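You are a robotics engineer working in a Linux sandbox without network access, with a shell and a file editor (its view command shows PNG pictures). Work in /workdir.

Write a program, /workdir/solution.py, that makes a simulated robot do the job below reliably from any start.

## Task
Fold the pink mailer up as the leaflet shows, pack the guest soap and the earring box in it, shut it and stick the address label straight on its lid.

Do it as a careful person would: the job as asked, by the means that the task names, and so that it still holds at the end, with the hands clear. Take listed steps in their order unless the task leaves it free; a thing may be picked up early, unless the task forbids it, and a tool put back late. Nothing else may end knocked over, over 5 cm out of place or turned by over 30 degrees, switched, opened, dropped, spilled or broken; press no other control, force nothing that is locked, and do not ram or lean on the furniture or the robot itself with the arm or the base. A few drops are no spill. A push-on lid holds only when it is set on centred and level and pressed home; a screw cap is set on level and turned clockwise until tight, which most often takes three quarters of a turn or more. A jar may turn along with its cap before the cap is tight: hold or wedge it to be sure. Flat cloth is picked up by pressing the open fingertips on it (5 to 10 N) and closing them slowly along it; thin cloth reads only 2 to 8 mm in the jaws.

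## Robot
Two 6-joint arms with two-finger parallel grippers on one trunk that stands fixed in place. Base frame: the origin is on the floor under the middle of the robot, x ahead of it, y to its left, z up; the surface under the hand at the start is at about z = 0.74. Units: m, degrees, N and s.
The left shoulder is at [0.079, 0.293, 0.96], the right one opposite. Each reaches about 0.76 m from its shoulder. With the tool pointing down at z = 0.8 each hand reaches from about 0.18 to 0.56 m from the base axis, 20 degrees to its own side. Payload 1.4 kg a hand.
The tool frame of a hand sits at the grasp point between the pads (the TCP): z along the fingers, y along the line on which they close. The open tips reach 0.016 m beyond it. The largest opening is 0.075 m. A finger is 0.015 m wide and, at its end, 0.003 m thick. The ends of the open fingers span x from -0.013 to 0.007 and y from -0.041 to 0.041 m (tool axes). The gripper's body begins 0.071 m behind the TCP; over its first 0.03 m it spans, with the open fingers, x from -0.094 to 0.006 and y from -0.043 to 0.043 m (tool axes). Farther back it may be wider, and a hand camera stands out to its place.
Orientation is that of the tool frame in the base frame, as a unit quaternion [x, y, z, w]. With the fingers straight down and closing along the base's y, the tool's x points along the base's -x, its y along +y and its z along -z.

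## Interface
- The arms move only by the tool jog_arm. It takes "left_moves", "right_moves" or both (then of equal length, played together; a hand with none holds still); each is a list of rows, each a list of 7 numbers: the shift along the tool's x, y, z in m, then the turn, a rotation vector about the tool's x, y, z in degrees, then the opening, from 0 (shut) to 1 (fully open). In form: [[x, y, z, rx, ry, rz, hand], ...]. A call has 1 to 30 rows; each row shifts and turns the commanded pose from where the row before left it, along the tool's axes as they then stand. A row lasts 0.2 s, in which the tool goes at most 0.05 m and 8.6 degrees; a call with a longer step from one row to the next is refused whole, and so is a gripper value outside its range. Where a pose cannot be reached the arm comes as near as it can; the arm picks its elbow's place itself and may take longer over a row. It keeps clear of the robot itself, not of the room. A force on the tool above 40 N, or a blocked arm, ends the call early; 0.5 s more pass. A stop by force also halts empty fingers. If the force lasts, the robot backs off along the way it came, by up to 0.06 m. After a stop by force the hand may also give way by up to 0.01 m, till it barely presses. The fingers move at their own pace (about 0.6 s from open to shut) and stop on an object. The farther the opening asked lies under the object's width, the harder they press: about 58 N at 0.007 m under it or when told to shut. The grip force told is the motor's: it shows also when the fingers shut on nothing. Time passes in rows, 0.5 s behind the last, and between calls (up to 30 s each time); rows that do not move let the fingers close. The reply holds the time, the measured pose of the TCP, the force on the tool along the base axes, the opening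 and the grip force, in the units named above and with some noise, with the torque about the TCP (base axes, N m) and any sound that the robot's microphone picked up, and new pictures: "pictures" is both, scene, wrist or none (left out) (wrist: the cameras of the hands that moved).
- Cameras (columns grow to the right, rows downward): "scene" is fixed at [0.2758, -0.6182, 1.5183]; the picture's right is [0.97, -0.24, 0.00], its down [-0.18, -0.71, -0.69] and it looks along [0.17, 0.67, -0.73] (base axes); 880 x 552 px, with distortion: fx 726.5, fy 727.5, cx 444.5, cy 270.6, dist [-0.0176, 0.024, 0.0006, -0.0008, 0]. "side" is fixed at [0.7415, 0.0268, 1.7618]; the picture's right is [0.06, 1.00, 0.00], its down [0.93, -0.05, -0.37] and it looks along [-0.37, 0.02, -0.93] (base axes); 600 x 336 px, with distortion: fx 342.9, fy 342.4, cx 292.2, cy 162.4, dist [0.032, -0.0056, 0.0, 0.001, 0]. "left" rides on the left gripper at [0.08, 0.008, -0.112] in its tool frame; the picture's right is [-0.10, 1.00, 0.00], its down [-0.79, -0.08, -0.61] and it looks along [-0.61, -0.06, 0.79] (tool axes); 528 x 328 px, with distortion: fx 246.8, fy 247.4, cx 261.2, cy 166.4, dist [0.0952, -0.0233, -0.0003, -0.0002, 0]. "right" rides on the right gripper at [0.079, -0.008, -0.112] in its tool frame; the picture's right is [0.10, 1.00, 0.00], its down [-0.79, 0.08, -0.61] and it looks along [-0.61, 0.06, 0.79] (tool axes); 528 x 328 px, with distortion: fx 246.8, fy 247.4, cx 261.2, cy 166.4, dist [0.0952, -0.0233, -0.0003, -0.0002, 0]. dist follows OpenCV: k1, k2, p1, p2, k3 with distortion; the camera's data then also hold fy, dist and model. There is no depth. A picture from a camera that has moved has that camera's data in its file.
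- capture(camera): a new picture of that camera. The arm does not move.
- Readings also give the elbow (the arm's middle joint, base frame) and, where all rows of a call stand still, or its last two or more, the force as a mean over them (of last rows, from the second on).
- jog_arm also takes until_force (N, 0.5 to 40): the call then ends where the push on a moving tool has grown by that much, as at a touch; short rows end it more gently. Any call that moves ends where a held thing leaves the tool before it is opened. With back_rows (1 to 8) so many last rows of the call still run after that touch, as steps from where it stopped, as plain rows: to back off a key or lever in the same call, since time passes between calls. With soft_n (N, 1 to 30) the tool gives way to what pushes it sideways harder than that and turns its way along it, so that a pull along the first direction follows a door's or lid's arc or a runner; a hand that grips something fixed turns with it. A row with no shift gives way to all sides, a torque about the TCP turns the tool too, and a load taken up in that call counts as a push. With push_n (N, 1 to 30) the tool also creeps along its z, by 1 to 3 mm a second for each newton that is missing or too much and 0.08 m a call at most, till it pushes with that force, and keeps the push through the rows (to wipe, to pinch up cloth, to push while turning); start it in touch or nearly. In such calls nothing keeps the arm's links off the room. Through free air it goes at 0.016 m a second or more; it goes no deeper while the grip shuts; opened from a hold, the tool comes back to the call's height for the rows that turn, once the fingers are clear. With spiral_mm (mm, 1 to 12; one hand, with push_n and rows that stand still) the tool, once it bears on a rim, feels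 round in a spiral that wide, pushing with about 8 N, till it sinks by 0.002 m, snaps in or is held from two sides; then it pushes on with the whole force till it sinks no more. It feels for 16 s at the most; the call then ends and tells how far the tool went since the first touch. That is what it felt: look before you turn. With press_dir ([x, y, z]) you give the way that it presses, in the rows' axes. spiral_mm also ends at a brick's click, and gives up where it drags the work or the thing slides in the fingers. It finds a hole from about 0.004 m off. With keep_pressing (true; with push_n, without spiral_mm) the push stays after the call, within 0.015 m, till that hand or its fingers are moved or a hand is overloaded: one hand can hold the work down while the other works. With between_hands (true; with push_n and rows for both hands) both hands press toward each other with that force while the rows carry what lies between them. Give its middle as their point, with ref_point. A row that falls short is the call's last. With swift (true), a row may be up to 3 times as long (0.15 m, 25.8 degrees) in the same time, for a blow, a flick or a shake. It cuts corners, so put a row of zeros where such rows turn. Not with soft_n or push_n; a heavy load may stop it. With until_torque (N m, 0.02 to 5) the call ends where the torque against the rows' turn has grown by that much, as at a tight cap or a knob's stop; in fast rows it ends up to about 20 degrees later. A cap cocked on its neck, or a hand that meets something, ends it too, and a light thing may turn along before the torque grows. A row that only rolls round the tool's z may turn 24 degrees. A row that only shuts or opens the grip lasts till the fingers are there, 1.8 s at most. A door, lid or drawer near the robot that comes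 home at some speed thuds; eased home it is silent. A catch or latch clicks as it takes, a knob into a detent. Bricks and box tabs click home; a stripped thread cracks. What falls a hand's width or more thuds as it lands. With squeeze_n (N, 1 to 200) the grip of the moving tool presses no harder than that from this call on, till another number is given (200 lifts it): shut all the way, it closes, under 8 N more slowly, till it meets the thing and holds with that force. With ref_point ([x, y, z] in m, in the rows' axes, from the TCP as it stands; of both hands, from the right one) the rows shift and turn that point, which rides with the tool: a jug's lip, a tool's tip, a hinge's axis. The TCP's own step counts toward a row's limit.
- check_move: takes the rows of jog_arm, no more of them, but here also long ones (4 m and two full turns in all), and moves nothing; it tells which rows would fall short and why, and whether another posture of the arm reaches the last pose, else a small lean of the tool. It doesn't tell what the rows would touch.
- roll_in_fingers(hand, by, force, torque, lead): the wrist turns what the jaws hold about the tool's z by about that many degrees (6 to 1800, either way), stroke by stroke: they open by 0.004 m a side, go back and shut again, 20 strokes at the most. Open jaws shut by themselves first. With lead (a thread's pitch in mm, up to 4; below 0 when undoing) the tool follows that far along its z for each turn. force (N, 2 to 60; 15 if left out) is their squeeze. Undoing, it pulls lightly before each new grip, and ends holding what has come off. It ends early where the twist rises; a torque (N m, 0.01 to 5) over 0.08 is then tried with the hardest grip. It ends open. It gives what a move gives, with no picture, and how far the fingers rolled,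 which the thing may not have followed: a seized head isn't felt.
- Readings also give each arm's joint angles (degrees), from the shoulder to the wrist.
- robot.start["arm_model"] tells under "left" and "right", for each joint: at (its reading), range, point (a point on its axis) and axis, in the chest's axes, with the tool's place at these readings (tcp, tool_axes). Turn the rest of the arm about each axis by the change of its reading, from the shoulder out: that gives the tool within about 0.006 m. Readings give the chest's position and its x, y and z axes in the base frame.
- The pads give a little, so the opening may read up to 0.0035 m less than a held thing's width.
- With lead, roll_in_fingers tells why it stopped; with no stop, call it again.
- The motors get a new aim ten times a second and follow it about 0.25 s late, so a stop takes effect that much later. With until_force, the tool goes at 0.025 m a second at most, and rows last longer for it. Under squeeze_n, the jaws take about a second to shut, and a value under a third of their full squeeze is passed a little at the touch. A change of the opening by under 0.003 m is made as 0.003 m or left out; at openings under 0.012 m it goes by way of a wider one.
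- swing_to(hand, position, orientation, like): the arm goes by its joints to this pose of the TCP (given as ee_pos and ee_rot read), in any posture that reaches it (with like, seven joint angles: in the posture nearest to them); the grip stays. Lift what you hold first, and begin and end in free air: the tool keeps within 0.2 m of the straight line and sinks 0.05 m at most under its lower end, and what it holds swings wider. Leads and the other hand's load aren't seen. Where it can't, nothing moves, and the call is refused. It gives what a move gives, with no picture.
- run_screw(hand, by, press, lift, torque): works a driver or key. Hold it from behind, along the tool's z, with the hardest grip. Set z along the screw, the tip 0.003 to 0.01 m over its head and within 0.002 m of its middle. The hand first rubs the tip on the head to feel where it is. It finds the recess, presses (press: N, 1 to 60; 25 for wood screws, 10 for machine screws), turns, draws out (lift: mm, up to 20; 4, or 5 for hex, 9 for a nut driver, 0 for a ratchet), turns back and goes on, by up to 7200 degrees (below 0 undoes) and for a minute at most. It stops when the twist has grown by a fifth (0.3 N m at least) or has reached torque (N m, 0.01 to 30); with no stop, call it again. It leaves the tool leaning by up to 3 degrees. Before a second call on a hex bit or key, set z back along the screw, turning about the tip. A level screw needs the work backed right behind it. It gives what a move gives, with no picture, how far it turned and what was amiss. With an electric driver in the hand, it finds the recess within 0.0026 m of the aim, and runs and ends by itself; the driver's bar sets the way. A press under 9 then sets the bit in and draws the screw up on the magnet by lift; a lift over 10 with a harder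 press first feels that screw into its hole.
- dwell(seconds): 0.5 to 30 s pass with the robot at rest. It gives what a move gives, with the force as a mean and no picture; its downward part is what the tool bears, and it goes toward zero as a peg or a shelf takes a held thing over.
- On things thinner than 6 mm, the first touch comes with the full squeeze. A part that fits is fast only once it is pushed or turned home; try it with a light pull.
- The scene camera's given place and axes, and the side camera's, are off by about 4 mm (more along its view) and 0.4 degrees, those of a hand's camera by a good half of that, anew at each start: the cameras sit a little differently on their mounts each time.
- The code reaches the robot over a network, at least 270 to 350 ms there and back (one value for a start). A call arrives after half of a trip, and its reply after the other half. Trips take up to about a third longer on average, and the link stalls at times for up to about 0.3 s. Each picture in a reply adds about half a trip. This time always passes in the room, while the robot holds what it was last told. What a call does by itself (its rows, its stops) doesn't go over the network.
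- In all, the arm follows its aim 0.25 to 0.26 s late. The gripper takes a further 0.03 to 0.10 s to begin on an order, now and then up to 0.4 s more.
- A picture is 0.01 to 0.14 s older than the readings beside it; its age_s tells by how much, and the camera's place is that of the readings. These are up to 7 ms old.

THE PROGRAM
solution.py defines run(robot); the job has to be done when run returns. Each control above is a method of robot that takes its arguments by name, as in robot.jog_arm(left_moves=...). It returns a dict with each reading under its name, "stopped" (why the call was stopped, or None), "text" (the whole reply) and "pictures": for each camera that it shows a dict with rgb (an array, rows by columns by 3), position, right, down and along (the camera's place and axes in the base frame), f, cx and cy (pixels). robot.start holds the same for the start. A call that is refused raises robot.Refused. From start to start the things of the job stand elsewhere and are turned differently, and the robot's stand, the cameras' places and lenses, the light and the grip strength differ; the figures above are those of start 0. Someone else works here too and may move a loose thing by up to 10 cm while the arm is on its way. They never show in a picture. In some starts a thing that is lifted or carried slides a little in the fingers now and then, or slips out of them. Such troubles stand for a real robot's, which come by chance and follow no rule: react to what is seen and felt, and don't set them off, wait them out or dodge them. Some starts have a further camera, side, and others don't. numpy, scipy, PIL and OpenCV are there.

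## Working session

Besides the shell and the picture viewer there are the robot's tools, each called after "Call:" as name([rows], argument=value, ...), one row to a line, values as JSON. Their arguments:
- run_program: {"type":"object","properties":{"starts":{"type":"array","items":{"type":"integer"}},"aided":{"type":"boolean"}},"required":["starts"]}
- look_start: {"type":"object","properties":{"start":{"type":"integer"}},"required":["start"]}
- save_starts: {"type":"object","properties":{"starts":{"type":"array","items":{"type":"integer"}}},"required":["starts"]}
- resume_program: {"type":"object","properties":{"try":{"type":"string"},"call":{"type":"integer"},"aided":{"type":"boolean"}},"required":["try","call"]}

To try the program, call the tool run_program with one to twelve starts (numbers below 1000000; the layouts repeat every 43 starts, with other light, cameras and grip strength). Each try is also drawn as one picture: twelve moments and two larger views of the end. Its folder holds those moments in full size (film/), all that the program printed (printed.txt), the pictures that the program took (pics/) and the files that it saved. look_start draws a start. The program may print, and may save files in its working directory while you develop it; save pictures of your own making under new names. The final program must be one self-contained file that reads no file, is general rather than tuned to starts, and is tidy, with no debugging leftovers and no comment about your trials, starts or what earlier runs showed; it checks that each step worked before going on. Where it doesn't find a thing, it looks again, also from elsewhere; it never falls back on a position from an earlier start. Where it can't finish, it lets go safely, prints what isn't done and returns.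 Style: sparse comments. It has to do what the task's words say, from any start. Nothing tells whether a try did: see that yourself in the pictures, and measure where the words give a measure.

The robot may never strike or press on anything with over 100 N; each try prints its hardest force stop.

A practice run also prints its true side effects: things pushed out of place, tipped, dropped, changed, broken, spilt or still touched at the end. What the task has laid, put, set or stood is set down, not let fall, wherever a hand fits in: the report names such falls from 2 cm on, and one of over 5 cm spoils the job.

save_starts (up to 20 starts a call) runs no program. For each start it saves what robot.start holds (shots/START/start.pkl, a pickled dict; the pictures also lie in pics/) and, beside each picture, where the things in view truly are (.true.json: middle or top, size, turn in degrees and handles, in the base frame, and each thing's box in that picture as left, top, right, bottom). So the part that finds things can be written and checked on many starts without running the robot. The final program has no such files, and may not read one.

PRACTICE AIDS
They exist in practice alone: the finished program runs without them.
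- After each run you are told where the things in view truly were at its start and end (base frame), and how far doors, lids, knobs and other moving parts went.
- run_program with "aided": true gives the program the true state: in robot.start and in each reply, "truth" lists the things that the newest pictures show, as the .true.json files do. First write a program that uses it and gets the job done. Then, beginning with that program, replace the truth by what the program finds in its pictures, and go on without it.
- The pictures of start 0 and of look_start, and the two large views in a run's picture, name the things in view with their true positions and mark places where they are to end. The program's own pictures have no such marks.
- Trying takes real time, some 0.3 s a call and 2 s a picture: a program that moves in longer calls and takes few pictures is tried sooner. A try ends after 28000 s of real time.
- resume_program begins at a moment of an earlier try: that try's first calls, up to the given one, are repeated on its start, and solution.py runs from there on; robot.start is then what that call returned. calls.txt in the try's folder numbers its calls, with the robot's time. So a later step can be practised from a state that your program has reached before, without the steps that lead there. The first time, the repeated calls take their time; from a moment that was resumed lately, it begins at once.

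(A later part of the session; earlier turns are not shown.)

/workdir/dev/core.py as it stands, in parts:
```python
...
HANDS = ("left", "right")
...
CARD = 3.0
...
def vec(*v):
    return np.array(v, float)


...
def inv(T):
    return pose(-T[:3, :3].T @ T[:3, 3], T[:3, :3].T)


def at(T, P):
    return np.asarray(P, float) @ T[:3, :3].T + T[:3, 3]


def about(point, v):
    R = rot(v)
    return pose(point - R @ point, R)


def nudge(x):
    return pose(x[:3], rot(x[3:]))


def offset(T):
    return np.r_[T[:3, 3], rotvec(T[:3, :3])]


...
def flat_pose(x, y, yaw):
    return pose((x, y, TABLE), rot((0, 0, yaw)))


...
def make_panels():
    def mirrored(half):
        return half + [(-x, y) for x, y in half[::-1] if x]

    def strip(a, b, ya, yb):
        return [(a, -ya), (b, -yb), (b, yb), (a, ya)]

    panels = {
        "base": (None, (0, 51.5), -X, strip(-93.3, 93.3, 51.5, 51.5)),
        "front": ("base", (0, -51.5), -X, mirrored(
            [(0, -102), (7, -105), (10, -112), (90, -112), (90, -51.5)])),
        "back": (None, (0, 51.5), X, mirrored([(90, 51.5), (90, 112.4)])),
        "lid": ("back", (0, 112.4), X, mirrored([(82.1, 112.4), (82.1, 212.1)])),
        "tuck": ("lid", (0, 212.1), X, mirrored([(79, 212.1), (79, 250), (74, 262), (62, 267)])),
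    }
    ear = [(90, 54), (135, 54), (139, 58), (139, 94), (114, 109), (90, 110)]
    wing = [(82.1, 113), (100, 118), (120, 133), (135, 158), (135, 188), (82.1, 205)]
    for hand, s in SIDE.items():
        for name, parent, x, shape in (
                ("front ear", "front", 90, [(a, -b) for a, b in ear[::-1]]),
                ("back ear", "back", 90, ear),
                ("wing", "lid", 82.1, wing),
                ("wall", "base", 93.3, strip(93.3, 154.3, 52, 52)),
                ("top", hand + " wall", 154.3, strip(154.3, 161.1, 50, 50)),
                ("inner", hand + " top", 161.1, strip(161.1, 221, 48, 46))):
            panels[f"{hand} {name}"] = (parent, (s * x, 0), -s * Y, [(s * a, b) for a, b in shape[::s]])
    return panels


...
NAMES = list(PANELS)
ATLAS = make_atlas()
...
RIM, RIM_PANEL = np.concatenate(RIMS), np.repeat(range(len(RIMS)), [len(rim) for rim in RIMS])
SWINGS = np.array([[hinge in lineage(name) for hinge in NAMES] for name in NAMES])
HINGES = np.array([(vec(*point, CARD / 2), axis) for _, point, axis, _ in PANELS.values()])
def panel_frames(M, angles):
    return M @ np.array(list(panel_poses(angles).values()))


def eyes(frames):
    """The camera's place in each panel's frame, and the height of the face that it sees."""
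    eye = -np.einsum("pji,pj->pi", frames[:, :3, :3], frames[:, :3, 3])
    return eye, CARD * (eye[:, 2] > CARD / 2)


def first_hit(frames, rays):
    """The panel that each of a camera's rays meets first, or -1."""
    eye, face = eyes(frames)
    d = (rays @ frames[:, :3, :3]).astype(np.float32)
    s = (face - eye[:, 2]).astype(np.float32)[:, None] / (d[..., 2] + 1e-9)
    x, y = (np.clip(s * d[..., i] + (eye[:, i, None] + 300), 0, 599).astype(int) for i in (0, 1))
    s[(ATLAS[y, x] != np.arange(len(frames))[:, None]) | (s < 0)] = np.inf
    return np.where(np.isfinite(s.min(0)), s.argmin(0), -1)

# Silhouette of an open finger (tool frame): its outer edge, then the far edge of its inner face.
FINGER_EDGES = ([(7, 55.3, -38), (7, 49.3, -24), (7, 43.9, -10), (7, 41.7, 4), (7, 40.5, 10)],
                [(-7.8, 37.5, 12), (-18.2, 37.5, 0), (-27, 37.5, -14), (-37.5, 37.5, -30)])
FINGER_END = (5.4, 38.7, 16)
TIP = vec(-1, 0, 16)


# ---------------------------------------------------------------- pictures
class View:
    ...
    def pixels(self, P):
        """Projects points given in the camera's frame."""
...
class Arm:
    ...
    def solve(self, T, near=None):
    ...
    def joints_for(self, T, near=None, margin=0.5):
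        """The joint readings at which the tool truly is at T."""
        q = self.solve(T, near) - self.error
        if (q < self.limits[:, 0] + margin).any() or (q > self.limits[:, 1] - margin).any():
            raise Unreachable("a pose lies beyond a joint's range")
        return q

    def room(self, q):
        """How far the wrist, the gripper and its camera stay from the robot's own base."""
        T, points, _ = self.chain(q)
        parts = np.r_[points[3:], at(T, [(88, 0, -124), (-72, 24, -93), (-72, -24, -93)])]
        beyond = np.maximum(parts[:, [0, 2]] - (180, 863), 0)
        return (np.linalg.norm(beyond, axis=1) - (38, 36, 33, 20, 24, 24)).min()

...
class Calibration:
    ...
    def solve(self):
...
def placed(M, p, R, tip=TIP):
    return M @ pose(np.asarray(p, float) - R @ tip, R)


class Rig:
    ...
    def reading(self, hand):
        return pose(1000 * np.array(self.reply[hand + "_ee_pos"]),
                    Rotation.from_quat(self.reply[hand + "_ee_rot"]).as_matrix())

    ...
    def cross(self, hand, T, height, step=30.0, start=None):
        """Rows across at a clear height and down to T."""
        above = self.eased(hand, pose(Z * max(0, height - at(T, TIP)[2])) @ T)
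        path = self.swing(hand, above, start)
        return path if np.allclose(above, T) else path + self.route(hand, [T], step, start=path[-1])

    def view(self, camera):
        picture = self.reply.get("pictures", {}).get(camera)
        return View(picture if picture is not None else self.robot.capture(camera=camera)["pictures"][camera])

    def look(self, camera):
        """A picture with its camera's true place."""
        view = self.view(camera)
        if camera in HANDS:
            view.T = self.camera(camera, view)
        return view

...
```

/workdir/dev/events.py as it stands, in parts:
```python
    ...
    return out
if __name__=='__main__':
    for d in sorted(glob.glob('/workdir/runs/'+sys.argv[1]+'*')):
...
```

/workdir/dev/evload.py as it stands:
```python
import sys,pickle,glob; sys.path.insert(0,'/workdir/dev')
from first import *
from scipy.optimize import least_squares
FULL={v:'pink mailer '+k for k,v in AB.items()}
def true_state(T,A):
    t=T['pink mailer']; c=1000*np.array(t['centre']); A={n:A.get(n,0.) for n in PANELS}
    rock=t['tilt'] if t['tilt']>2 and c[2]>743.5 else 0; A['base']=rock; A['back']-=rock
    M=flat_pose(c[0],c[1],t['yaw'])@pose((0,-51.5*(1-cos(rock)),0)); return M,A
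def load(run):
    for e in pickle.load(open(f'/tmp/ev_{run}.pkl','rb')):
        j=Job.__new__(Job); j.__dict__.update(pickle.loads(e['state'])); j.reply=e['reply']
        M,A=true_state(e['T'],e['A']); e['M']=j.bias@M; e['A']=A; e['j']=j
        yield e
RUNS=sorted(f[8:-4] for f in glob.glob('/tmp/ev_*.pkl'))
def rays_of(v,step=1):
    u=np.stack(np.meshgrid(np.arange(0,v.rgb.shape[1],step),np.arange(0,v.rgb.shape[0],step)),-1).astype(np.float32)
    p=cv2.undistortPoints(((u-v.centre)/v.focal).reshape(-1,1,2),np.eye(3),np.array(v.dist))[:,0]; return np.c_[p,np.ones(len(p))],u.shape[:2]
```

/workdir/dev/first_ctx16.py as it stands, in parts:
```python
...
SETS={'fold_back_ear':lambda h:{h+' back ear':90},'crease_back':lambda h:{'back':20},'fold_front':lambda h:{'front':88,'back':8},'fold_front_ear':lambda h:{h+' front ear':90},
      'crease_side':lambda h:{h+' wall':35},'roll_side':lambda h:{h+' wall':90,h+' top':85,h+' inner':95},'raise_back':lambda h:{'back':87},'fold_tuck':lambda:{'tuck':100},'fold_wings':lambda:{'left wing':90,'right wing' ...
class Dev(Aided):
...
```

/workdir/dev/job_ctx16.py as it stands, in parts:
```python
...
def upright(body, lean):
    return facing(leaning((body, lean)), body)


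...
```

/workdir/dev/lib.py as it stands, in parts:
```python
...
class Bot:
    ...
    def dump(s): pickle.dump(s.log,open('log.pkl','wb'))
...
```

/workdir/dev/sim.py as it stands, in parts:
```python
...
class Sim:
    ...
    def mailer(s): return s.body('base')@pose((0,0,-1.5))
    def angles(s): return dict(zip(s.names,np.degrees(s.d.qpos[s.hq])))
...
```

View /workdir/out/a.png

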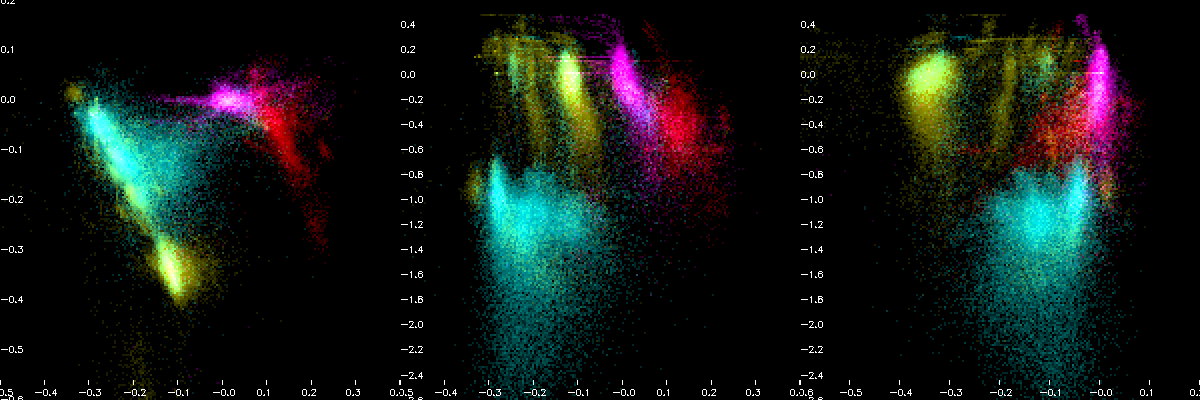

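```bash
cd /workdir; cat > /tmp/ed1.py <<'E'
import sys; sys.path.insert(0,'/tmp'); from edlib import *
import os; os.chdir('/workdir/dev')
s=open('core.py').read()
a=s.index('def eyes(frames)'); b=s.index('# Silhouette of an open finger')
s=s[:a]+'''def eyes(frames):
    """The camera's place in each panel's frame, and the height of the face that it sees."""
    eye = -np.einsum("...ji,...j->...i", frames[..., :3, :3], frames[..., :3, 3])
    return eye, CARD * (eye[..., 2] > CARD / 2)


def depths(frames, panels, rays):
    """How far along each of a camera's rays each panel lies."""
    eye, face = (a.astype(np.float32) for a in eyes(frames))
    d = frames[..., :3, :3].swapaxes(-1, -2).astype(np.float32) @ rays.T.astype(np.float32)
    s = (face - eye[..., 2])[..., None] / (d[..., 2, :] + 1e-9)
    x, y = (np.clip(s * d[..., i, :] + (eye[..., i, None] + 300), 0, 599).astype(np.int32) for i in (0, 1))
    return np.where((ATLAS[y, x] == np.reshape(panels, (-1, 1))) & (s > 0), s, np.inf)


def first_hit(frames, rays):
    """The panel that each ray meets first, or -1."""
    s = depths(frames, range(len(frames)), rays)
    return np.where(np.isfinite(s.min(0)), s.argmin(0), -1)


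'''+s[b:]
open('core.py','w').write(s)
E
python3 /tmp/ed1.py
cat > dev/track.py <<'E'
from core import *

CARD_COLOUR = vec(5.32, 5.04, 5.07)


class Sight:
    """A picture prepared for following the mailer. Its camera may be off by spread (mm, degrees)."""

    def __init__(self, view, tint, spread):
        self.view, self.T, self.spread = view, view.T, np.repeat(spread, 3)
        log = view.log - tint.astype(np.float32)
        red, pink, light = log[..., 0] - log[..., 1], log[..., 2] - log[..., 1], log[..., 0]
        card = red + 0.55 * pink + 0.15
        shown = np.clip(np.maximum((light + 0.85) / 0.2, card / 0.05 - 0.6), 0, 1)
        self.layers = cv2.merge([np.clip(card / 0.12, -1, 1), (red - pink + 0.12 * light - 0.07) / 0.06, light, shown])
        cell = 6
        coarse = cv2.blur(self.layers, (3, 3))[cell // 2::cell, cell // 2::cell]
        u = np.stack(np.meshgrid(*(np.arange(n) * cell + cell // 2 for n in coarse.shape[1::-1])), -1)
        rays = cv2.undistortPoints(((u - view.centre) / view.focal).reshape(-1, 1, 2), np.eye(3), np.array(view.dist))[:, 0]
        card, outer, _, shown = coarse.reshape(-1, 4).T
        keep = shown > 0.8
        self.rays = np.c_[rays, np.ones(len(rays))][keep]
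        self.card = card[keep]
        self.outer = 0.6 * np.clip(outer[keep], -1, 1) * (self.card > 0.5)

    def faces(self, frames, panels):
        """Depth of the nearest panel on each ray, and which face shows: 1 the outer, -1 the inner, 0 none."""
        s = depths(frames, panels, self.rays)
        face = np.where(eyes(frames)[1] > 0, -1, 1)
        depth = s.min(-2, initial=np.inf)
        return depth, np.take_along_axis(face, s.argmin(-2), -1) * np.isfinite(depth)

    def gain(self, face):
        return abs(face) @ self.card + face @ self.outer

    def edges(self, frames, reach):
        """For the rim points in view: which, where, the way across the edge, its miss (px) and a weight."""
        frames = inv(self.T) @ frames
        F = frames[RIM_PANEL]
        rim = RIM.copy()
        rim[:, 0, 2] = eyes(frames)[1][RIM_PANEL]
        Q, along, outward = (rim @ F[:, :3, :3].swapaxes(1, 2)).swapaxes(0, 1)
        Q = Q + F[:, :3, 3]
        across = np.cross(along, Q)
        across /= np.linalg.norm(across, axis=1)[:, None]
        slant = (across * outward).sum(1)
        across *= np.sign(slant)[:, None]
        u = self.view.pixels(Q)
        k = np.flatnonzero((abs(slant) > 0.2) & (Q[:, 2] > 40) & (abs(u - self.view.centre) < self.view.centre - 3).all(1))
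        inside, outside = first_hit(frames, np.r_[Q[k] - 2 * outward[k], Q[k] + 5 * across[k]]).reshape(2, -1)
        alike = (outside >= 0) & ((frames[outside, :3, 2] * F[k, :3, 2]).sum(1) > 0.85)
        keep = (inside == RIM_PANEL[k]) & ~alike
        k, free = k[keep], outside[keep] < 0
        if not len(k):
            return k, Q[k], Q[k], np.zeros(0), np.zeros(0)
        Q, u = Q[k], u[k]
        scale = np.linalg.norm(Q, axis=1)[:, None] / self.view.focal[0]
        s = np.arange(-reach - 2.0, reach + 2.1)
        line = (u[:, None] + (self.view.pixels(Q + across[k] * scale) - u)[:, None] * s[:, None]).astype(np.float32)
        profile = cv2.remap(self.layers, line[..., 0], line[..., 1], cv2.INTER_LINEAR)
        inner, outer = (profile[:, :-4] + profile[:, 1:-3]) / 2, (profile[:, 3:-1] + profile[:, 4:]) / 2
        step = inner - outer
        strength = np.maximum(step[..., 0] / 1.5, ~free[:, None] * np.tanh(np.hypot(step[..., 1] / 2.5, step[..., 2] / 0.3)) * 0.8)
        strength *= (inner[..., 0] > 0) * np.minimum(inner[..., 3], outer[..., 3])
        s = s[2:-2]
        best = (strength * (1 - 0.4 * abs(s) / reach)).argmax(1)
        peak = strength[np.arange(len(k)), best]
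        w = np.clip(strength - 0.6 * peak[:, None], 0, None) * (abs(s - s[best, None]) < 3)
        miss = w @ s / (w.sum(1) + 1e-9)
        weight = np.clip(2.5 * peak - 0.6, 0, 1) * (abs(miss) < reach - 0.5)
        return k, Q, across[k] / scale, miss, weight


class Tracker:
    """Fits the mailer's place and the angles of its creases to pictures."""

    def __init__(self, sights, M, angles):
        self.sights, self.M, self.M0 = sights, M, M
        self.angles = np.array([angles[name] for name in NAMES], float)
        self.expected = self.angles.copy()
        self.leeway = np.where(abs(self.angles) < 3, 1.5, 8.0)

    def frames(self):
        return panel_frames(self.M, dict(zip(NAMES, self.angles)))

    def hinges(self, frames):
        points, axes = (frames[:, :3, :3] @ HINGES.swapaxes(1, 2)).transpose(2, 0, 1)
        return points + frames[:, :3, 3], axes

    def refine(self, reaches, spread=(12, 12, 4), bend=True):
        n = 3 + len(NAMES)
        sigma = np.concatenate([spread, self.leeway if bend else np.full(n - 3, 0.01)] + [sight.spread for sight in self.sights])
        for reach in reaches:
            frames, rows, misses, weights = self.frames(), [], [], []
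            points, axes = self.hinges(frames)
            for i, sight in enumerate(self.sights):
                k, Q, g, miss, weight = sight.edges(frames, reach)
                P, G = at(sight.T, Q), g @ sight.T[:3, :3].T
                J = np.zeros((len(k), len(sigma)))
                J[:, :2] = G @ self.M[:3, :2]
                J[:, 2] = np.radians(np.cross(P - self.M[:3, 3], G)[:, 2])
                J[:, 3:n] = np.radians(np.cross(P, G) @ axes.T - G @ np.cross(axes, points).T) * SWINGS[RIM_PANEL[k]]
                J[:, n + 6 * i:n + 6 * i + 6] = -np.c_[g, np.radians(np.cross(Q, g))]
                noise = np.sqrt(0.5 + 0.6 * (g * g).sum(1) + (reach / 6) ** 2)
                rows.append(J / noise[:, None])
                misses.append(miss / noise)
                weights.append(weight)
            J, miss, weight = map(np.concatenate, (rows, misses, weights))
            gone = np.concatenate([offset(inv(self.M0) @ self.M)[[0, 1, 5]], (self.angles - self.expected) * bend]
                                  + [offset(inv(sight.view.T) @ sight.T) for sight in self.sights])
            x = np.zeros(len(sigma))
            for width in (4, 3, 2, 1.5, 1.2, 1.2):
                w = weight / (1 + ((miss - J @ x) / width) ** 2) ** 2 / 3
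                H = J.T @ (J * w[:, None]) + np.diag(sigma ** -2)
                x = np.linalg.solve(H, J.T @ (w * miss) - gone / sigma ** 2)
            self.M = self.M @ nudge(vec(x[0], x[1], 0, 0, 0, x[2]))
            self.angles += x[3:n]
            self.angles[ROOTS] = np.maximum(self.angles[ROOTS], 0)
            for sight, shift in zip(self.sights, x[n:].reshape(-1, 6)):
                sight.T = sight.T @ nudge(shift)
        self.doubt = np.sqrt(np.diag(np.linalg.inv(H)))[:n]

    def scan(self, name, values):
        """Tries a crease at other angles. Returns the one that fits clearly better, if any, and by how much."""
        h, frames = NAMES.index(name), self.frames()
        points, axes = self.hinges(frames)
        moving, still = np.flatnonzero(SWINGS[:, h]), np.flatnonzero(~SWINGS[:, h])
        values = np.r_[self.angles[h], values]
        turned = np.array([about(points[h], axes[h] * (a - values[0])) for a in values])[:, None] @ frames[moving]
        margin = np.full(len(values), -8.0)
        for sight in self.sights:
            behind, other = sight.faces(inv(sight.T) @ frames[still], still)
            depth, face = sight.faces(inv(sight.T) @ turned, moving)
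            face = np.where(depth < behind, face, other)
            gain = sight.gain(face)
            margin += gain - gain[0] - 0.25 * (face != face[0]).sum(1)
        return margin.max(), values[margin.argmax()]

    def rethink(self, names):
        changed = False
        for _ in range(4):
            margin, angle, name = max((*self.scan(name, RANGES[name]), name) for name in names)
            if margin <= 0:
                break
            h, changed = NAMES.index(name), True
            self.angles[h] = self.expected[h] = angle
            self.leeway[h] = 8
        return changed

    def agreement(self):
        both = either = 0
        for sight in self.sights:
            covered = first_hit(inv(sight.T) @ self.frames(), sight.rays) >= 0
            both += (covered & (sight.card > 0)).sum()
            either += (covered | (sight.card > 0.7)).sum()
        return both / max(either, 1)


ROOTS = [NAMES.index("base"), NAMES.index("back")]
RANGES = {name: np.arange(0, 121, 12) for name in NAMES}
RANGES["base"] = np.arange(0, 36, 5)
RANGES["back"] = np.arange(0, 100, 7)
E
cat > dev/evt.py <<'E'
"evaluate the tracker on logged events"
import sys; sys.path.insert(0,'/workdir/dev')
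from evload import *
from track import *
def tints(e):
    out={}
    for h in HANDS:
        v=e['j'].look(h); m=(v.red+.55*v.pink>.17)&(v.light>v.dark); out[h]=np.median(v.log[m],0)
    return out
def sights(e,tint):
    j=e['j']; return [Sight(j.look(h),tint[h],(1,.3) if j.gap[h]>70 and e['tag']=='clear' else (2,.8)) for h in HANDS]
def draw(t,k=1):
    ims=[]
    for s in t.sights:
        im=s.view.rgb.copy(); kk,Q,g,miss,w=s.edges(t.frames(),4)
        for u,m,ww in zip(s.view.pixels(Q),miss,w): cv2.circle(im,tuple(np.round(u).astype(int)),1,(0,255,0) if ww>.3 and abs(m)<2 else (255,255,0) if ww>.3 else (0,0,255),-1)
        ims.append(im)
    return np.hstack(ims)
if __name__=='__main__':
    rng=np.random.default_rng(0); R=[]; part=int(sys.argv[1])
    for run in RUNS[part::2]:
        for i,e in enumerate(load(run)):
            if i==0: tint=tints(e)
            t0=time.process_time(); S=sights(e,tint); t1=time.process_time()
            A={n:a+(abs(a)>4)*rng.normal()*(4 if n in('base','back','lid','front') else 6) for n,a in e['A'].items()}
            M=e['M']@nudge(vec(*rng.normal(size=2)*5,0,0,0,rng.normal()*2))
            t=Tracker(S,M,A); t.refine((22,14,8,5,3,3)); t2=time.process_time()
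            R.append(dict(run=run,i=i,tag=e['tag'],d=offset(inv(e['M'])@t.M)[[0,1,5]],da=t.angles-[e['A'][n] for n in NAMES],A=e['A'],doubt=t.doubt,ag=t.agreement(),t=(t1-t0,t2-t1),nu=[offset(inv(s.view.T)@s.T) for s in S]))
    pickle.dump(R,open(f'/tmp/R{part}.pkl','wb'))
E
cat > /tmp/evr.py <<'E'
import sys; sys.path.insert(0,'/workdir/dev')
from evload import *
R=pickle.load(open('/tmp/R0.pkl','rb'))+pickle.load(open('/tmp/R1.pkl','rb'))
print('time',np.mean([r['t'] for r in R],0)*1000)
for tag in dict.fromkeys(r['tag'] for r in R):
    Q=[r for r in R if r['tag']==tag]; d=np.array([r['d'] for r in Q]); ag=[r['ag'] for r in Q]
    print(f'{tag:15}{len(Q):4} med',np.median(d,0),'p90',np.percentile(abs(d),90,0),'max',abs(d).max(0),'ag %.2f %.2f'%(np.median(ag),min(ag)),end=' ')
    for k,n in enumerate(NAMES):
        x=np.array([r['da'][k] for r in Q if abs(r['A'][n])>4])
        if len(x)>len(Q)/5 and n in('base','back','front','lid','tuck','left wall','right wall'): print(f'{short(n) if n!="base" else "r"}{np.median(x):.0f}/{np.percentile(abs(x),90):.0f}',end=' ')
    print()
bad=sorted(R,key=lambda r:-np.linalg.norm(r['d']*(1,1,2)))[:14]; print([(r['run'][4:],r['i'],r['tag'],round(np.linalg.norm(r['d']*(1,1,2)))) for r in bad])
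E
export OMP_NUM_THREADS=1; time (python3 dev/evt.py 0 & python3 dev/evt.py 1; wait); python3 /tmp/evr.py
```

```text
time [17.3 19.4]
calibrate        24 med [0.1 0.  0. ] p90 [0.7 1.  0.2] max [1.6 1.2 0.2] ag 0.90 0.83 
clear           388 med [ 0.2 -0.1 -0.1] p90 [1.8 1.7 0.8] max [7.7 4.5 5.6] ag 0.94 0.06 r-0/1 F-0/6 B-0/1 LW0/10 RW-0/9 
fold_back_ear    41 med [ 0.  -2.5 -0. ] p90 [2.5 3.9 0.6] max [3.7 4.2 0.9] ag 0.97 0.85 
haul             70 med [-0.8  0.4  0.1] p90 [3.1 4.7 0.9] max [5.3 7.4 1.3] ag 0.96 0.89 r-0/2 F-0/9 B0/2 LW-0/3 RW-0/7 
fold_front       52 med [-0.8 -0.5  0. ] p90 [3.3 3.8 0.9] max [4.9 6.8 1.2] ag 0.96 0.87 r0/1 F0/2 B-1/2 
settle           35 med [-0.4 -1.  -0.1] p90 [2.3 1.9 0.6] max [2.8 3.  1. ] ag 0.98 0.60 r-0/1 F-0/10 B-0/1 
fold_front_ear   44 med [-0.2 -2.5 -0.2] p90 [1.7 3.9 0.8] max [2.4 5.  1.2] ag 0.98 0.90 F0/1 B-0/1 
crease_side      28 med [-0.7  0.1 -0.1] p90 [2.4 2.5 1.1] max [2.8 8.2 1.3] ag 0.97 0.94 r-0/1 F-1/3 LW2/8 
raise_back       43 med [-0.4 -1.3 -0.2] p90 [3.1 4.  0.9] max [4.9 8.8 1.6] ag 0.96 0.79 F-2/4 B-0/2 LW0/1 RW-0/2 
trim_back        11 med [ 0.  -1.  -0.4] p90 [4.8 3.2 1.6] max [6.2 4.9 2. ] ag 0.97 0.95 F-0/2 B-1/2 LW0/7 RW-1/2 
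roll_side        13 med [-0.3 -2.7 -0.3] p90 [2.  6.8 1.1] max [ 3.2 12.1  1.4] ag 0.97 0.81 F1/4 B-1/5 LW2/5 RW-1/3 
let_go           13 med [-2.4 -0.8 -0.5] p90 [3.6 3.1 1.9] max [4.2 3.6 2. ] ag 0.96 0.94 F1/8 B-2/2 LW1/4 RW0/7 
build_walls      12 med [ 0.6 -3.  -0.2] p90 [2.9 5.  0.7] max [4.6 5.6 2. ] ag 0.95 0.93 F-0/5 B-0/1 LW-0/2 RW1/8 
pack             20 med [ 0.2  0.  -0.6] p90 [1.1 1.9 1. ] max [1.7 2.  1.3] ag 0.94 0.90 F1/5 B0/1 LW-0/8 RW-0/2 
hold_lid         18 med [ 2.6  0.8 -1. ] p90 [5.4 3.2 2.1] max [6.6 4.3 4.8] ag 0.84 0.71 F0/3 B-0/1 T1/2 LW2/9 RW-0/8 
fold_lid_flaps    5 med [ 2.4  2.5 -1.5] p90 [4.6 3.2 1.6] max [5.6 3.6 1.7] ag 0.90 0.80 F0/5 B-0/1 T4/6 LW1/7 RW-1/1 
leave            10 med [0.2 2.1 0.9] p90 [3.8 4.  1.4] max [12.3  5.1  1.6] ag 0.86 0.79 F0/3 B1/2 T0/3 LW2/6 RW1/6 
chase             8 med [-1.5 -3.1 -0.2] p90 [4.5 4.6 0.7] max [6.9 6.3 1. ] ag 0.97 0.94 F-0/4 B-1/2 
trim_front        7 med [-0.3 -2.1 -1. ] p90 [5.  4.6 1.6] max [5.4 6.1 1.8] ag 0.98 0.97 F0/1 B-1/2 LW1/5 RW-0/1 
shut_lid          5 med [ 1.2 -6.4  0.4] p90 [3.3 8.1 0.6] max [3.6 8.4 0.7] ag 0.90 0.77 F-1/3 B1/3 L0/4 T-1/12 LW7/10 RW8/9 
[('start112', 5, 'clear', 14), ('start63', 40, 'leave', 12), ('start43', 32, 'roll_side', 12), ('start63', 38, 'hold_lid', 11), ('start89', 35, 'raise_back', 10), ('start105', 48, 'shut_lid', 9), ('start44', 10, 'haul', 9), ('start56', 22, 'crease_side', 9), ('start89', 36, 'trim_front', 9), ('start89', 37, 'trim_back', 9), ('start105', 41, 'hold_lid', 8), ('start56', 23, 'clear', 8), ('start87', 11, 'haul', 8), ('start107', 14, 'chase', 8)]
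real	0m19.761s
user	0m34.180s
sys	0m1.424s
```

```bash
cd /workdir; cat > dev/evt2.py <<'E'
from evt import *
def full(S,M,A,names=NAMES):
    t=Tracker(S,M,A); t.refine((22,14,8),bend=False)
    t.rethink(names); t.refine((14,8,5))
    if t.rethink(names): t.refine((14,8,5))
    t.refine((3,3)); return t
if __name__=='__main__':
    rng=np.random.default_rng(0); R=[]; part=int(sys.argv[1]); mode=sys.argv[2]
    for run in RUNS[part::2]:
        prev=None
        for i,e in enumerate(load(run)):
            if i==0: tint=tints(e); prev=e['A']
            if mode=='prev' and e['tag'] not in('clear','settle'): prev=e['A']; continue
            t0=time.process_time(); S=sights(e,tint); t1=time.process_time()
            A={n:a+(abs(a)>4)*rng.normal()*4 for n,a in e['A'].items()} if mode=='true' else prev
            M=e['M']@nudge(vec(*rng.normal(size=2)*5,0,0,0,rng.normal()*2))
            t=full(S,M,A); t2=time.process_time(); prev=e['A']
            R.append(dict(run=run,i=i,tag=e['tag'],d=offset(inv(e['M'])@t.M)[[0,1,5]],da=t.angles-[e['A'][n] for n in NAMES],A=e['A'],A0=A,doubt=t.doubt,ag=t.agreement(),t=(t1-t0,t2-t1)))
    pickle.dump(R,open(f'/tmp/R{part}.pkl','wb'))
E
cat > /tmp/evr2.py <<'E'
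import sys; sys.path.insert(0,'/workdir/dev')
from evload import *
R=pickle.load(open('/tmp/R0.pkl','rb'))+pickle.load(open('/tmp/R1.pkl','rb'))
print(len(R),'time',np.mean([r['t'] for r in R],0)*1000); c=0
for r in R:
    bad=[f"{short(n)}:{r['A0'][n]:.0f}>{r['A'][n]+r['da'][k]:.0f}({r['A'][n]:.0f})" for k,n in enumerate(NAMES) if abs(r['da'][k])>(10 if n in('base','back','lid') else 20)]
    if bad or np.linalg.norm(r['d']*(1,1,2))>12:
        c+=1
        if c<int(sys.argv[1]): print(r['run'][9:],r['i'],r['tag'][:9],'%.2f'%r['ag'],round(np.linalg.norm(r['d']*(1,1,2))),*bad[:5])
print(c)
E
export OMP_NUM_THREADS=1; time (python3 dev/evt2.py 0 true & python3 dev/evt2.py 1 true; wait); python3 /tmp/evr2.py 45
```

```text
847 time [ 17.7 301.7]
43 6 fold_back 0.98 1 RBE:94>119(92)
43 16 fold_fron 0.97 1 T:0>22(0)
43 22 crease_si 0.97 1 RFE:95>0(94)
43 26 raise_bac 0.98 1 LBE:98>117(91)
43 30 raise_bac 0.95 4 LI:1>24(1)
43 32 roll_side 0.97 16 LT:88>1(82)
43 33 let_go 0.97 4 LT:81>121(79)
43 35 haul 0.96 1 L:-1>9(-1)
43 46 leave 0.81 8 T:17>108(17)
46 23 fold_fron 0.95 5 RFE:0>33(0)
61 27 crease_si 0.98 3 RFE:94>0(96)
61 29 crease_si 0.95 4 LFE:95>0(91) LW:34>0(33)
61 32 haul 0.93 4 RFE:99>119(96)
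61 33 raise_bac 0.96 2 LBE:86>120(90)
61 37 roll_side 0.97 4 LT:90>-0(95)
61 39 build_wal 0.95 4 LI:104>60(99)
61 46 pack 0.87 1 LWg:0>120(0)
61 48 clear 0.82 1 RI:101>71(99)
61 49 hold_lid 0.79 3 T:0>23(0)
61 50 fold_lid_ 0.83 4 LT:82>108(80)
61 51 leave 0.89 4 T:16>84(15)
101 22 crease_si 0.98 3 RFE:100>0(96)
101 24 crease_si 0.94 2 LW:35>0(34)
101 26 raise_bac 0.95 2 LBE:95>121(91)
101 32 roll_side 0.97 4 LT:94>-0(90)
101 33 let_go 0.96 4 LT:76>120(81)
101 35 haul 0.92 5 LT:84>35(80) RWg:-0>48(-0)
101 44 clear 0.79 3 T:100>-0(100)
101 45 clear 0.75 2 T:100>12(100)
101 46 hold_lid 0.72 5 T:100>48(100)
101 48 clear 0.71 1 T:92>36(97)
101 49 clear 0.70 1 T:106>24(97)
101 51 settle 0.67 4 L:62>39(62)
101 52 clear 0.66 4 T:100>36(100)
101 53 clear 0.59 2 LI:107>48(99) RI:102>72(98)
107 5 clear 0.79 2 LFE:1>48(1)
107 14 chase 0.94 5 RFE:0>47(0)
107 18 fold_fron 0.97 2 LFE:94>123(91)
107 20 haul 0.98 2 F:82>51(83)
107 24 crease_si 0.96 4 LFE:94>0(91) LW:37>0(34)
107 30 trim_back 0.98 2 T:0>23(0)
107 31 roll_side 0.96 4 LFE:85>120(91) LT:85>0(88)
107 32 let_go 0.96 5 F:88>38(92) LI:103>120(99)
107 33 build_wal 0.97 6 RI:114>1(102)
181
real	2m39.050s
user	4m33.645s
sys	0m1.208s
```

```bash
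cd /workdir; cat > /tmp/ov.py <<'E'
import sys; sys.path.insert(0,'/workdir/dev')
from evt2 import *
ims=[]
for a in sys.argv[1:]:
    k,i=a.split(':'); run=[r for r in RUNS if r.endswith('start'+k)][0]; E=list(load(run)); e=E[int(i)]; S=sights(e,tints(E[0]))
    t=Tracker(S,e['M'],e['A']); t.refine((8,5,3,3)); im=draw(t); cv2.putText(im,a+' '+e['tag'],(3,12),0,.45,(255,255,0),1); ims.append(cv2.resize(im,None,fx=.85,fy=.85,interpolation=cv2.INTER_AREA))
ims+=[ims[0]*0]*(len(ims)%2); cv2.imwrite('/workdir/out/a.png',np.vstack([np.hstack(ims[i:i+2]) for i in range(0,len(ims),2)])[...,::-1])
E
python3 /tmp/ov.py 101:22 101:24 101:32 101:44 101:46 101:52 112:5 107:5
```

```text
(no output)
```

View /workdir/out/a.png

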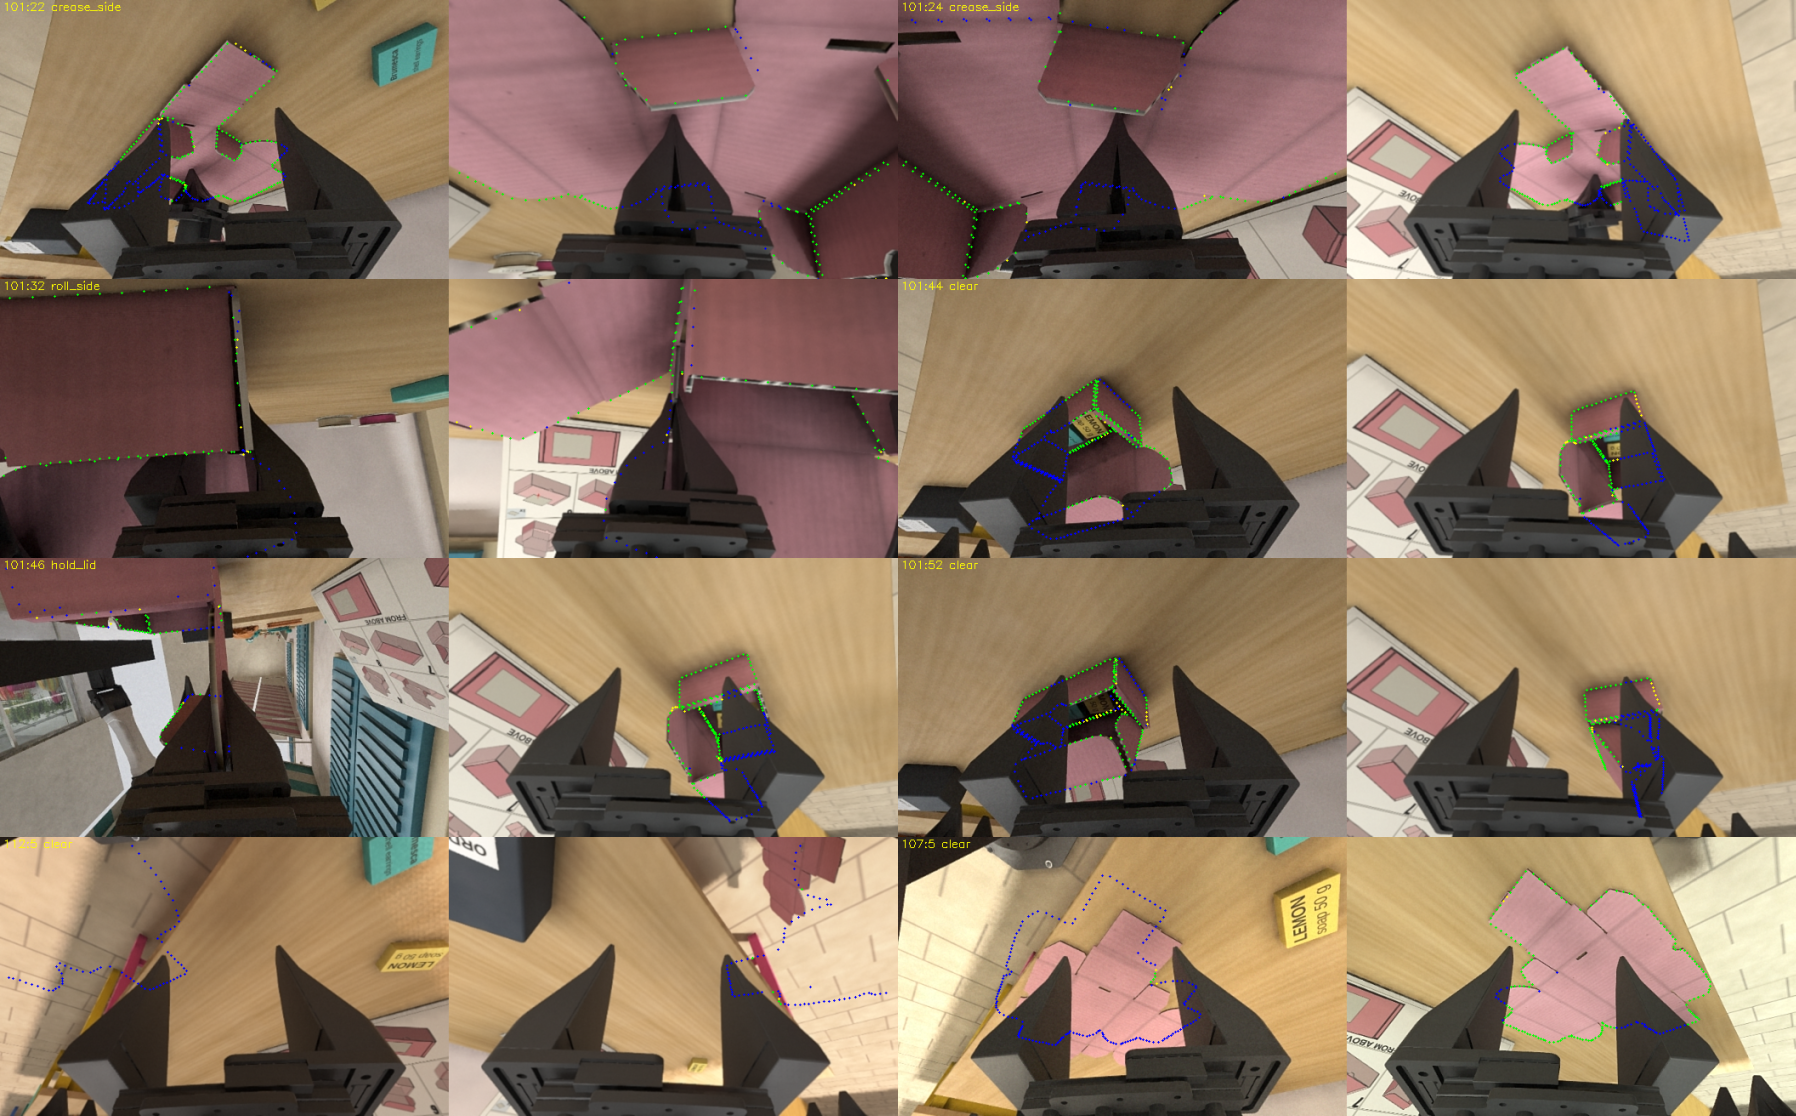

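```bash
cd /workdir; cat > /tmp/ed2.py <<'E'
import os; os.chdir('/workdir/dev')
s=open('track.py').read()
a=s.index('        card, outer, _, shown = coarse'); b=s.index('    def edges(self, frames, reach)')
s=s[:a]+'''        card, _, _, shown = coarse.reshape(-1, 4).T
        self.rays, self.card = np.c_[rays, np.ones(len(rays))][shown > 0.8], card[shown > 0.8]

    def covered(self, frames):
        return first_hit(inv(self.T) @ frames, self.rays) >= 0

'''+s[b:]
s=s.replace("return k, Q[k], Q[k], np.zeros(0), np.zeros(0)","return k, Q[k], Q[k], np.zeros(0), np.zeros(0), 0")
s=s.replace("return k, Q, across[k] / scale, miss, weight","return k, Q, across[k] / scale, miss, weight, profile[..., 3].min(1).sum()")
s=s.replace("k, Q, g, miss, weight = sight","k, Q, g, miss, weight, _ = sight")
a=s.index('    def scan('); b=s.index('ROOTS = [')
s=s[:a]+'''    def score(self, M, angles, edges=True):
        frames, total = panel_frames(M, dict(zip(NAMES, angles))), 0
        for sight in self.sights:
            total += sight.card[sight.covered(frames)].sum()
            if edges:
                *_, miss, weight, shown = sight.edges(frames, 4)
                total += EW * (weight @ np.exp(-miss ** 2 / 12) - EP * shown)
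        return total

    def search(self):
        """Slides and turns the mailer, in ever smaller steps, to where it covers most card."""
        for step in (64, 32, 16, 8):
            moves = [np.eye(4)] + [nudge(sign * step * e / size) for e, size in zip(np.eye(6)[[0, 1, 5]], (1, 1, 2.5)) for sign in (1, -1)]
            for _ in range(5):
                best = np.argmax([self.score(self.M @ move, self.angles, False) for move in moves])
                self.M = self.M0 = self.M @ moves[best]
                if not best:
                    break

    def rethink(self, name, margin):
        """Takes another angle for a crease if it fits better by the margin."""
        h = NAMES.index(name)
        values = np.r_[self.angles[h], RANGES[name]]
        scores = np.array([self.score(self.M, np.where(np.arange(len(NAMES)) == h, a, self.angles)) for a in values])
        best = (scores - margin * np.minimum(abs(values - values[0]) / 20, 1)).argmax()
        self.angles[h] = self.expected[h] = values[best]
        self.leeway[h] = 8
        self.last = scores, values
        return best > 0

    def agreement(self):
        both = either = 0
        for sight in self.sights:
            covered = sight.covered(self.frames())
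            both += (covered & (sight.card > 0)).sum()
            either += (covered | (sight.card > 0.7)).sum()
        return both / max(either, 1)


EW, EP = 1.5, 0.4
'''+s[b:]
s=s.replace("np.arange(0, 121, 12) for name in NAMES}","np.arange(0, 125, 7) for name in NAMES}").replace("np.arange(0, 36, 5)","np.arange(0, 36, 4)").replace("np.arange(0, 100, 7)","np.arange(0, 100, 4)")
open('track.py','w').write(s)
s=open('evt.py').read().replace("kk,Q,g,miss,w=","kk,Q,g,miss,w,_="); open('evt.py','w').write(s)
E
python3 /tmp/ed2.py
cat > dev/evt2.py <<'E'
from evt import *
import track
def full(S,M,A,names):
    t=Tracker(S,M,A); t.refine((22,14,8,5))
    t.angles[[NAMES.index(n) for n in names]]=[A[n] for n in names]
    for k in range(2):
        ch=[t.rethink(n,4) for n in names]
        t.refine((8,5,3))
        if not any(ch) or len(names)<2: break
    return t
WRONG={'back ear':90,'front':88,'front ear':92,'wall':35,'tuck':70,'wing':90,'lid':75,'base':18}
if __name__=='__main__':
    rng=np.random.default_rng(0); R=[]; part=int(sys.argv[1]); mode=sys.argv[2]
    for run in RUNS[part::2]:
        E=[e for e in load(run) if e['tag'] in('clear','settle','calibrate')]; tint=tints(E[0])
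        for i,(p,e) in enumerate(zip(E,E[1:])):
            ch=[n for n in NAMES if abs(e['A'][n]-p['A'][n])>(10 if n in('base','back') else 22)]
            if not ch or len(ch)>4: continue
            if {'base','back'}&set(ch): ch=list({*ch,'base','back'})
            ch=[n for n in NAMES if n in ch]
            # 'hit': op worked; 'miss': expected nothing but it moved; 'fail': expected it but nothing moved
            ev,A=dict(hit=(e,e['A']),miss=(e,p['A']),fail=(p,e['A']))[mode]
            A={n:(A[n] if n in ch else ev['A'][n]) for n in NAMES}; A={n:a+(abs(a)>4)*rng.normal()*(6 if n in ch else 2) for n,a in A.items()}
            t0=time.process_time(); S=sights(ev,tint); t1=time.process_time()
            M=ev['M']@nudge(vec(*rng.normal(size=2)*5,0,0,0,rng.normal()*2))
            t=full(S,M,A,ch); t2=time.process_time(); e=ev
            R.append(dict(run=run,i=[x['n'] for x in load(run)].index(e['n']),tag=e['tag'],d=offset(inv(e['M'])@t.M)[[0,1,5]],da=t.angles-[e['A'][n] for n in NAMES],A=e['A'],A0=A,doubt=t.doubt,ag=t.agreement(),t=(t1-t0,t2-t1)))
    pickle.dump(R,open(f'/tmp/R{part}.pkl','wb'))
E
export OMP_NUM_THREADS=1; for m in hit miss fail; do (python3 dev/evt2.py 0 $m & python3 dev/evt2.py 1 $m; wait); python3 /tmp/evr2.py 22; done
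```

```text
149 time [ 18.5 184.8]
101 51 settle 0.67 1 L:52>37(62)
107 47 clear 0.92 3 LWg:34>120(28)
116 43 settle 0.94 1 L:-10>2(-11)
47 48 clear 0.83 2 T:70>44(88)
63 13 clear 0.96 1 LFE:-39>91(-42)
63 41 clear 0.92 6 T:80>35(85)
105 49 settle 0.93 3 L:87>91(80)
7
149 time [ 18.7 193.7]
43 15 clear 0.98 2 LFE:-45>-45(6)
43 23 clear 0.96 1 F:82>54(81)
46 24 clear 0.90 1 LFE:0>115(-43) RFE:0>-3(-43)
61 20 clear 0.86 1 LFE:-0>0(-44) RFE:-1>-3(-44)
101 51 settle 0.67 2 L:0>33(62)
107 47 clear 0.92 3 LWg:1>120(28)
116 18 clear 0.92 2 LFE:0>4(-45) RFE:0>-2(-45)
116 43 settle 0.94 0 L:-10>2(-11)
89 20 clear 0.90 1 F:0>70(97) LFE:0>122(-45) RFE:0>-14(-45)
47 17 clear 0.87 1 LFE:-0>0(-43) RFE:-1>1(-43)
47 48 clear 0.83 2 T:0>44(88)
56 15 clear 0.85 2 LFE:0>119(-44) RFE:1>-2(-44)
63 13 clear 0.95 2 LFE:0>0(-42) RFE:0>0(-42)
63 41 clear 0.93 2 T:-0>36(85)
68 13 settle 0.75 2 B:0>26(9) F:0>9(96) LFE:0>-6(-44) RFE:0>-2(-44)
68 18 clear 0.92 2 F:78>60(81)
76 16 clear 0.97 2 LFE:-44>-44(5)
105 19 clear 0.93 1 RFE:-47>119(94)
105 49 settle 0.93 3 L:2>91(80)
96 45 clear 0.82 2 T:17>42(68)
96 54 settle 0.68 1 L:-3>118(83) T:80>68(96)
21
149 time [ 18.4 187.7]
43 13 settle 0.92 1 LFE:4>119(-43)
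43 17 clear 0.95 2 RFE:94>90(-43)
43 21 clear 0.98 2 F:82>55(81)
46 21 clear 0.92 1 LFE:-39>-38(0)
61 22 clear 0.88 1 LFE:90>93(-44)
61 24 clear 0.88 1 RFE:103>101(-44)
101 15 clear 0.84 1 LFE:86>89(-45)
101 17 clear 0.82 1 RFE:95>119(-45)
101 42 clear 0.80 2 T:96>35(0)
101 51 settle 0.68 0 L:28>36(62)
107 15 clear 0.92 1 LFE:93>119(-45)
107 17 clear 0.89 2 RFE:101>-3(-45)
107 41 clear 0.86 1 T:95>35(0)
116 14 settle 0.87 2 F:94>93(22) RFE:-50>-50(0)
116 20 clear 0.92 1 LFE:87>86(-45)
116 30 clear 0.92 1 RFE:92>-0(-45)
89 20 clear 0.91 1 LFE:98>102(-45)
89 22 clear 0.88 2 RFE:92>99(-45)
44 17 clear 0.95 2 LFE:3>4(-43)
47 14 clear 0.91 2 LFE:-40>-39(-0)
47 19 clear 0.79 2 LFE:93>90(-43)
42
```

```bash
cd /workdir; cat > dev/synth.py <<'E'
"synthetic wrist pictures of the mailer"
from evt import *
E0=list(load('055_start101')); J0=E0[0]['j']
def finger_masks():
    out={}
    for h in HANDS:
        for key,test in(('shut',lambda w:w<2),('open',lambda w:w>72)):
            ims=[e['j'].view(h) for r in RUNS[12:18] for e in load(r) if test(e['j'].width(h))][:25]
            out[h,key]=np.mean([v.light<4.45 for v in ims],0)>.75
    return out
try: MASK=pickle.load(open('/tmp/mask.pkl','rb'))
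except Exception: MASK=finger_masks(); pickle.dump(MASK,open('/tmp/mask.pkl','wb'))
V0={h:J0.view(h) for h in HANDS}; CAM={h:inv(J0.reading(h))@V0[h].T for h in HANDS}; RAYS={h:rays_of(V0[h],2) for h in HANDS}
def render(h,tool,M,A,key='shut'):
    v=V0[h]; T=tool@CAM[h]; Fw=panel_frames(M,A); F=inv(T)@Fw; rays,shape=RAYS[h]; hit=first_hit(F,rays); face=eyes(F)[1]>0
    n=Fw[:,:3,2]*np.where(face,1,-1)[:,None]; shade=.62+.3*n[:,2]+.1*n[:,0]+.06*n[:,1]
    col=np.where(face[:,None],(205,152,157),(190,122,113))*shade[:,None]; im=np.r_[col,[(196,166,120)]][hit].reshape(*shape,3)
    im=cv2.resize(im,None,fx=2,fy=2); im[MASK[h,key]]=40
    return dict(rgb=np.clip(im+np.random.normal(size=im.shape)*2,0,255).astype(np.uint8),position=T[:3,3]/1000,right=T[:3,0],down=T[:3,1],along=T[:3,2],f=v.focal[0],fy=v.focal[1],cx=v.centre[0],cy=v.centre[1],dist=v.dist)
def both(**k): return {f'{h} {n.replace("_"," ")}':a for n,a in k.items() for h in HANDS}
Z0={n:0 for n in NAMES}
S1={**Z0,**both(back_ear=90,front_ear=-44),'front':88,'back':10,'left front ear':90}
S2={**Z0,**both(back_ear=90,front_ear=90,wall=90,top=85,inner=98),'front':90,'back':90,'tuck':68,'left wing':90}
S3={**S2,'lid':70,'right wing':90,'tuck':105}
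if __name__=='__main__':
    rows=[]
    for p,lean,head in eval(sys.argv[1]):
        def tool(h,M):
            s=SIDE[h]; return placed(M,(s*p[0],p[1],p[2]),upright(vec(-s*cos(head),sin(head),0),lean))
        out=[]
        for x,y in((345,10),(345,130),(400,10),(440,-40),(400,130)):
            for h in HANDS:
                try: q=J0.arms[h].joints_for(tool(h,flat_pose(x,y,-90)),margin=3); out.append(f'{q[2]:.0f}/{J0.arms[h].room(q):.0f}')
                except Unreachable: out.append('--')
        print(p,lean,head,*out)
        M=flat_pose(400,10,-90); rows.append(np.hstack([cv2.resize(render(h,tool(h,M),M,A)['rgb'],(317,197),interpolation=cv2.INTER_AREA) for A in(S1,S2,S3) for h in HANDS]))
    cv2.imwrite('/workdir/out/a.png',np.vstack(rows)[...,::-1])
E
python3 dev/synth.py "[((180,-60,195),28,0),((190,-50,170),28,25),((190,-40,170),35,35),((210,-20,150),35,30),((200,-70,180),30,15)]"
```

```text
(180, -60, 195) 28 0 119/181 120/168 116/181 111/166 108/218 109/206 97/249 100/238 105/218 99/203
(190, -50, 170) 28 25 129/131 130/120 125/131 120/118 119/163 120/152 108/192 112/183 115/163 110/150
(190, -40, 170) 35 35 135/107 137/98 129/107 127/97 125/139 127/129 116/168 118/160 119/138 118/127
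(210, -20, 150) 35 30 134/109 136/98 125/107 129/96 122/150 124/141 113/185 114/176 114/149 118/138
(200, -70, 180) 30 15 129/137 131/126 123/137 123/124 119/170 121/158 110/199 112/188 113/169 113/156
```

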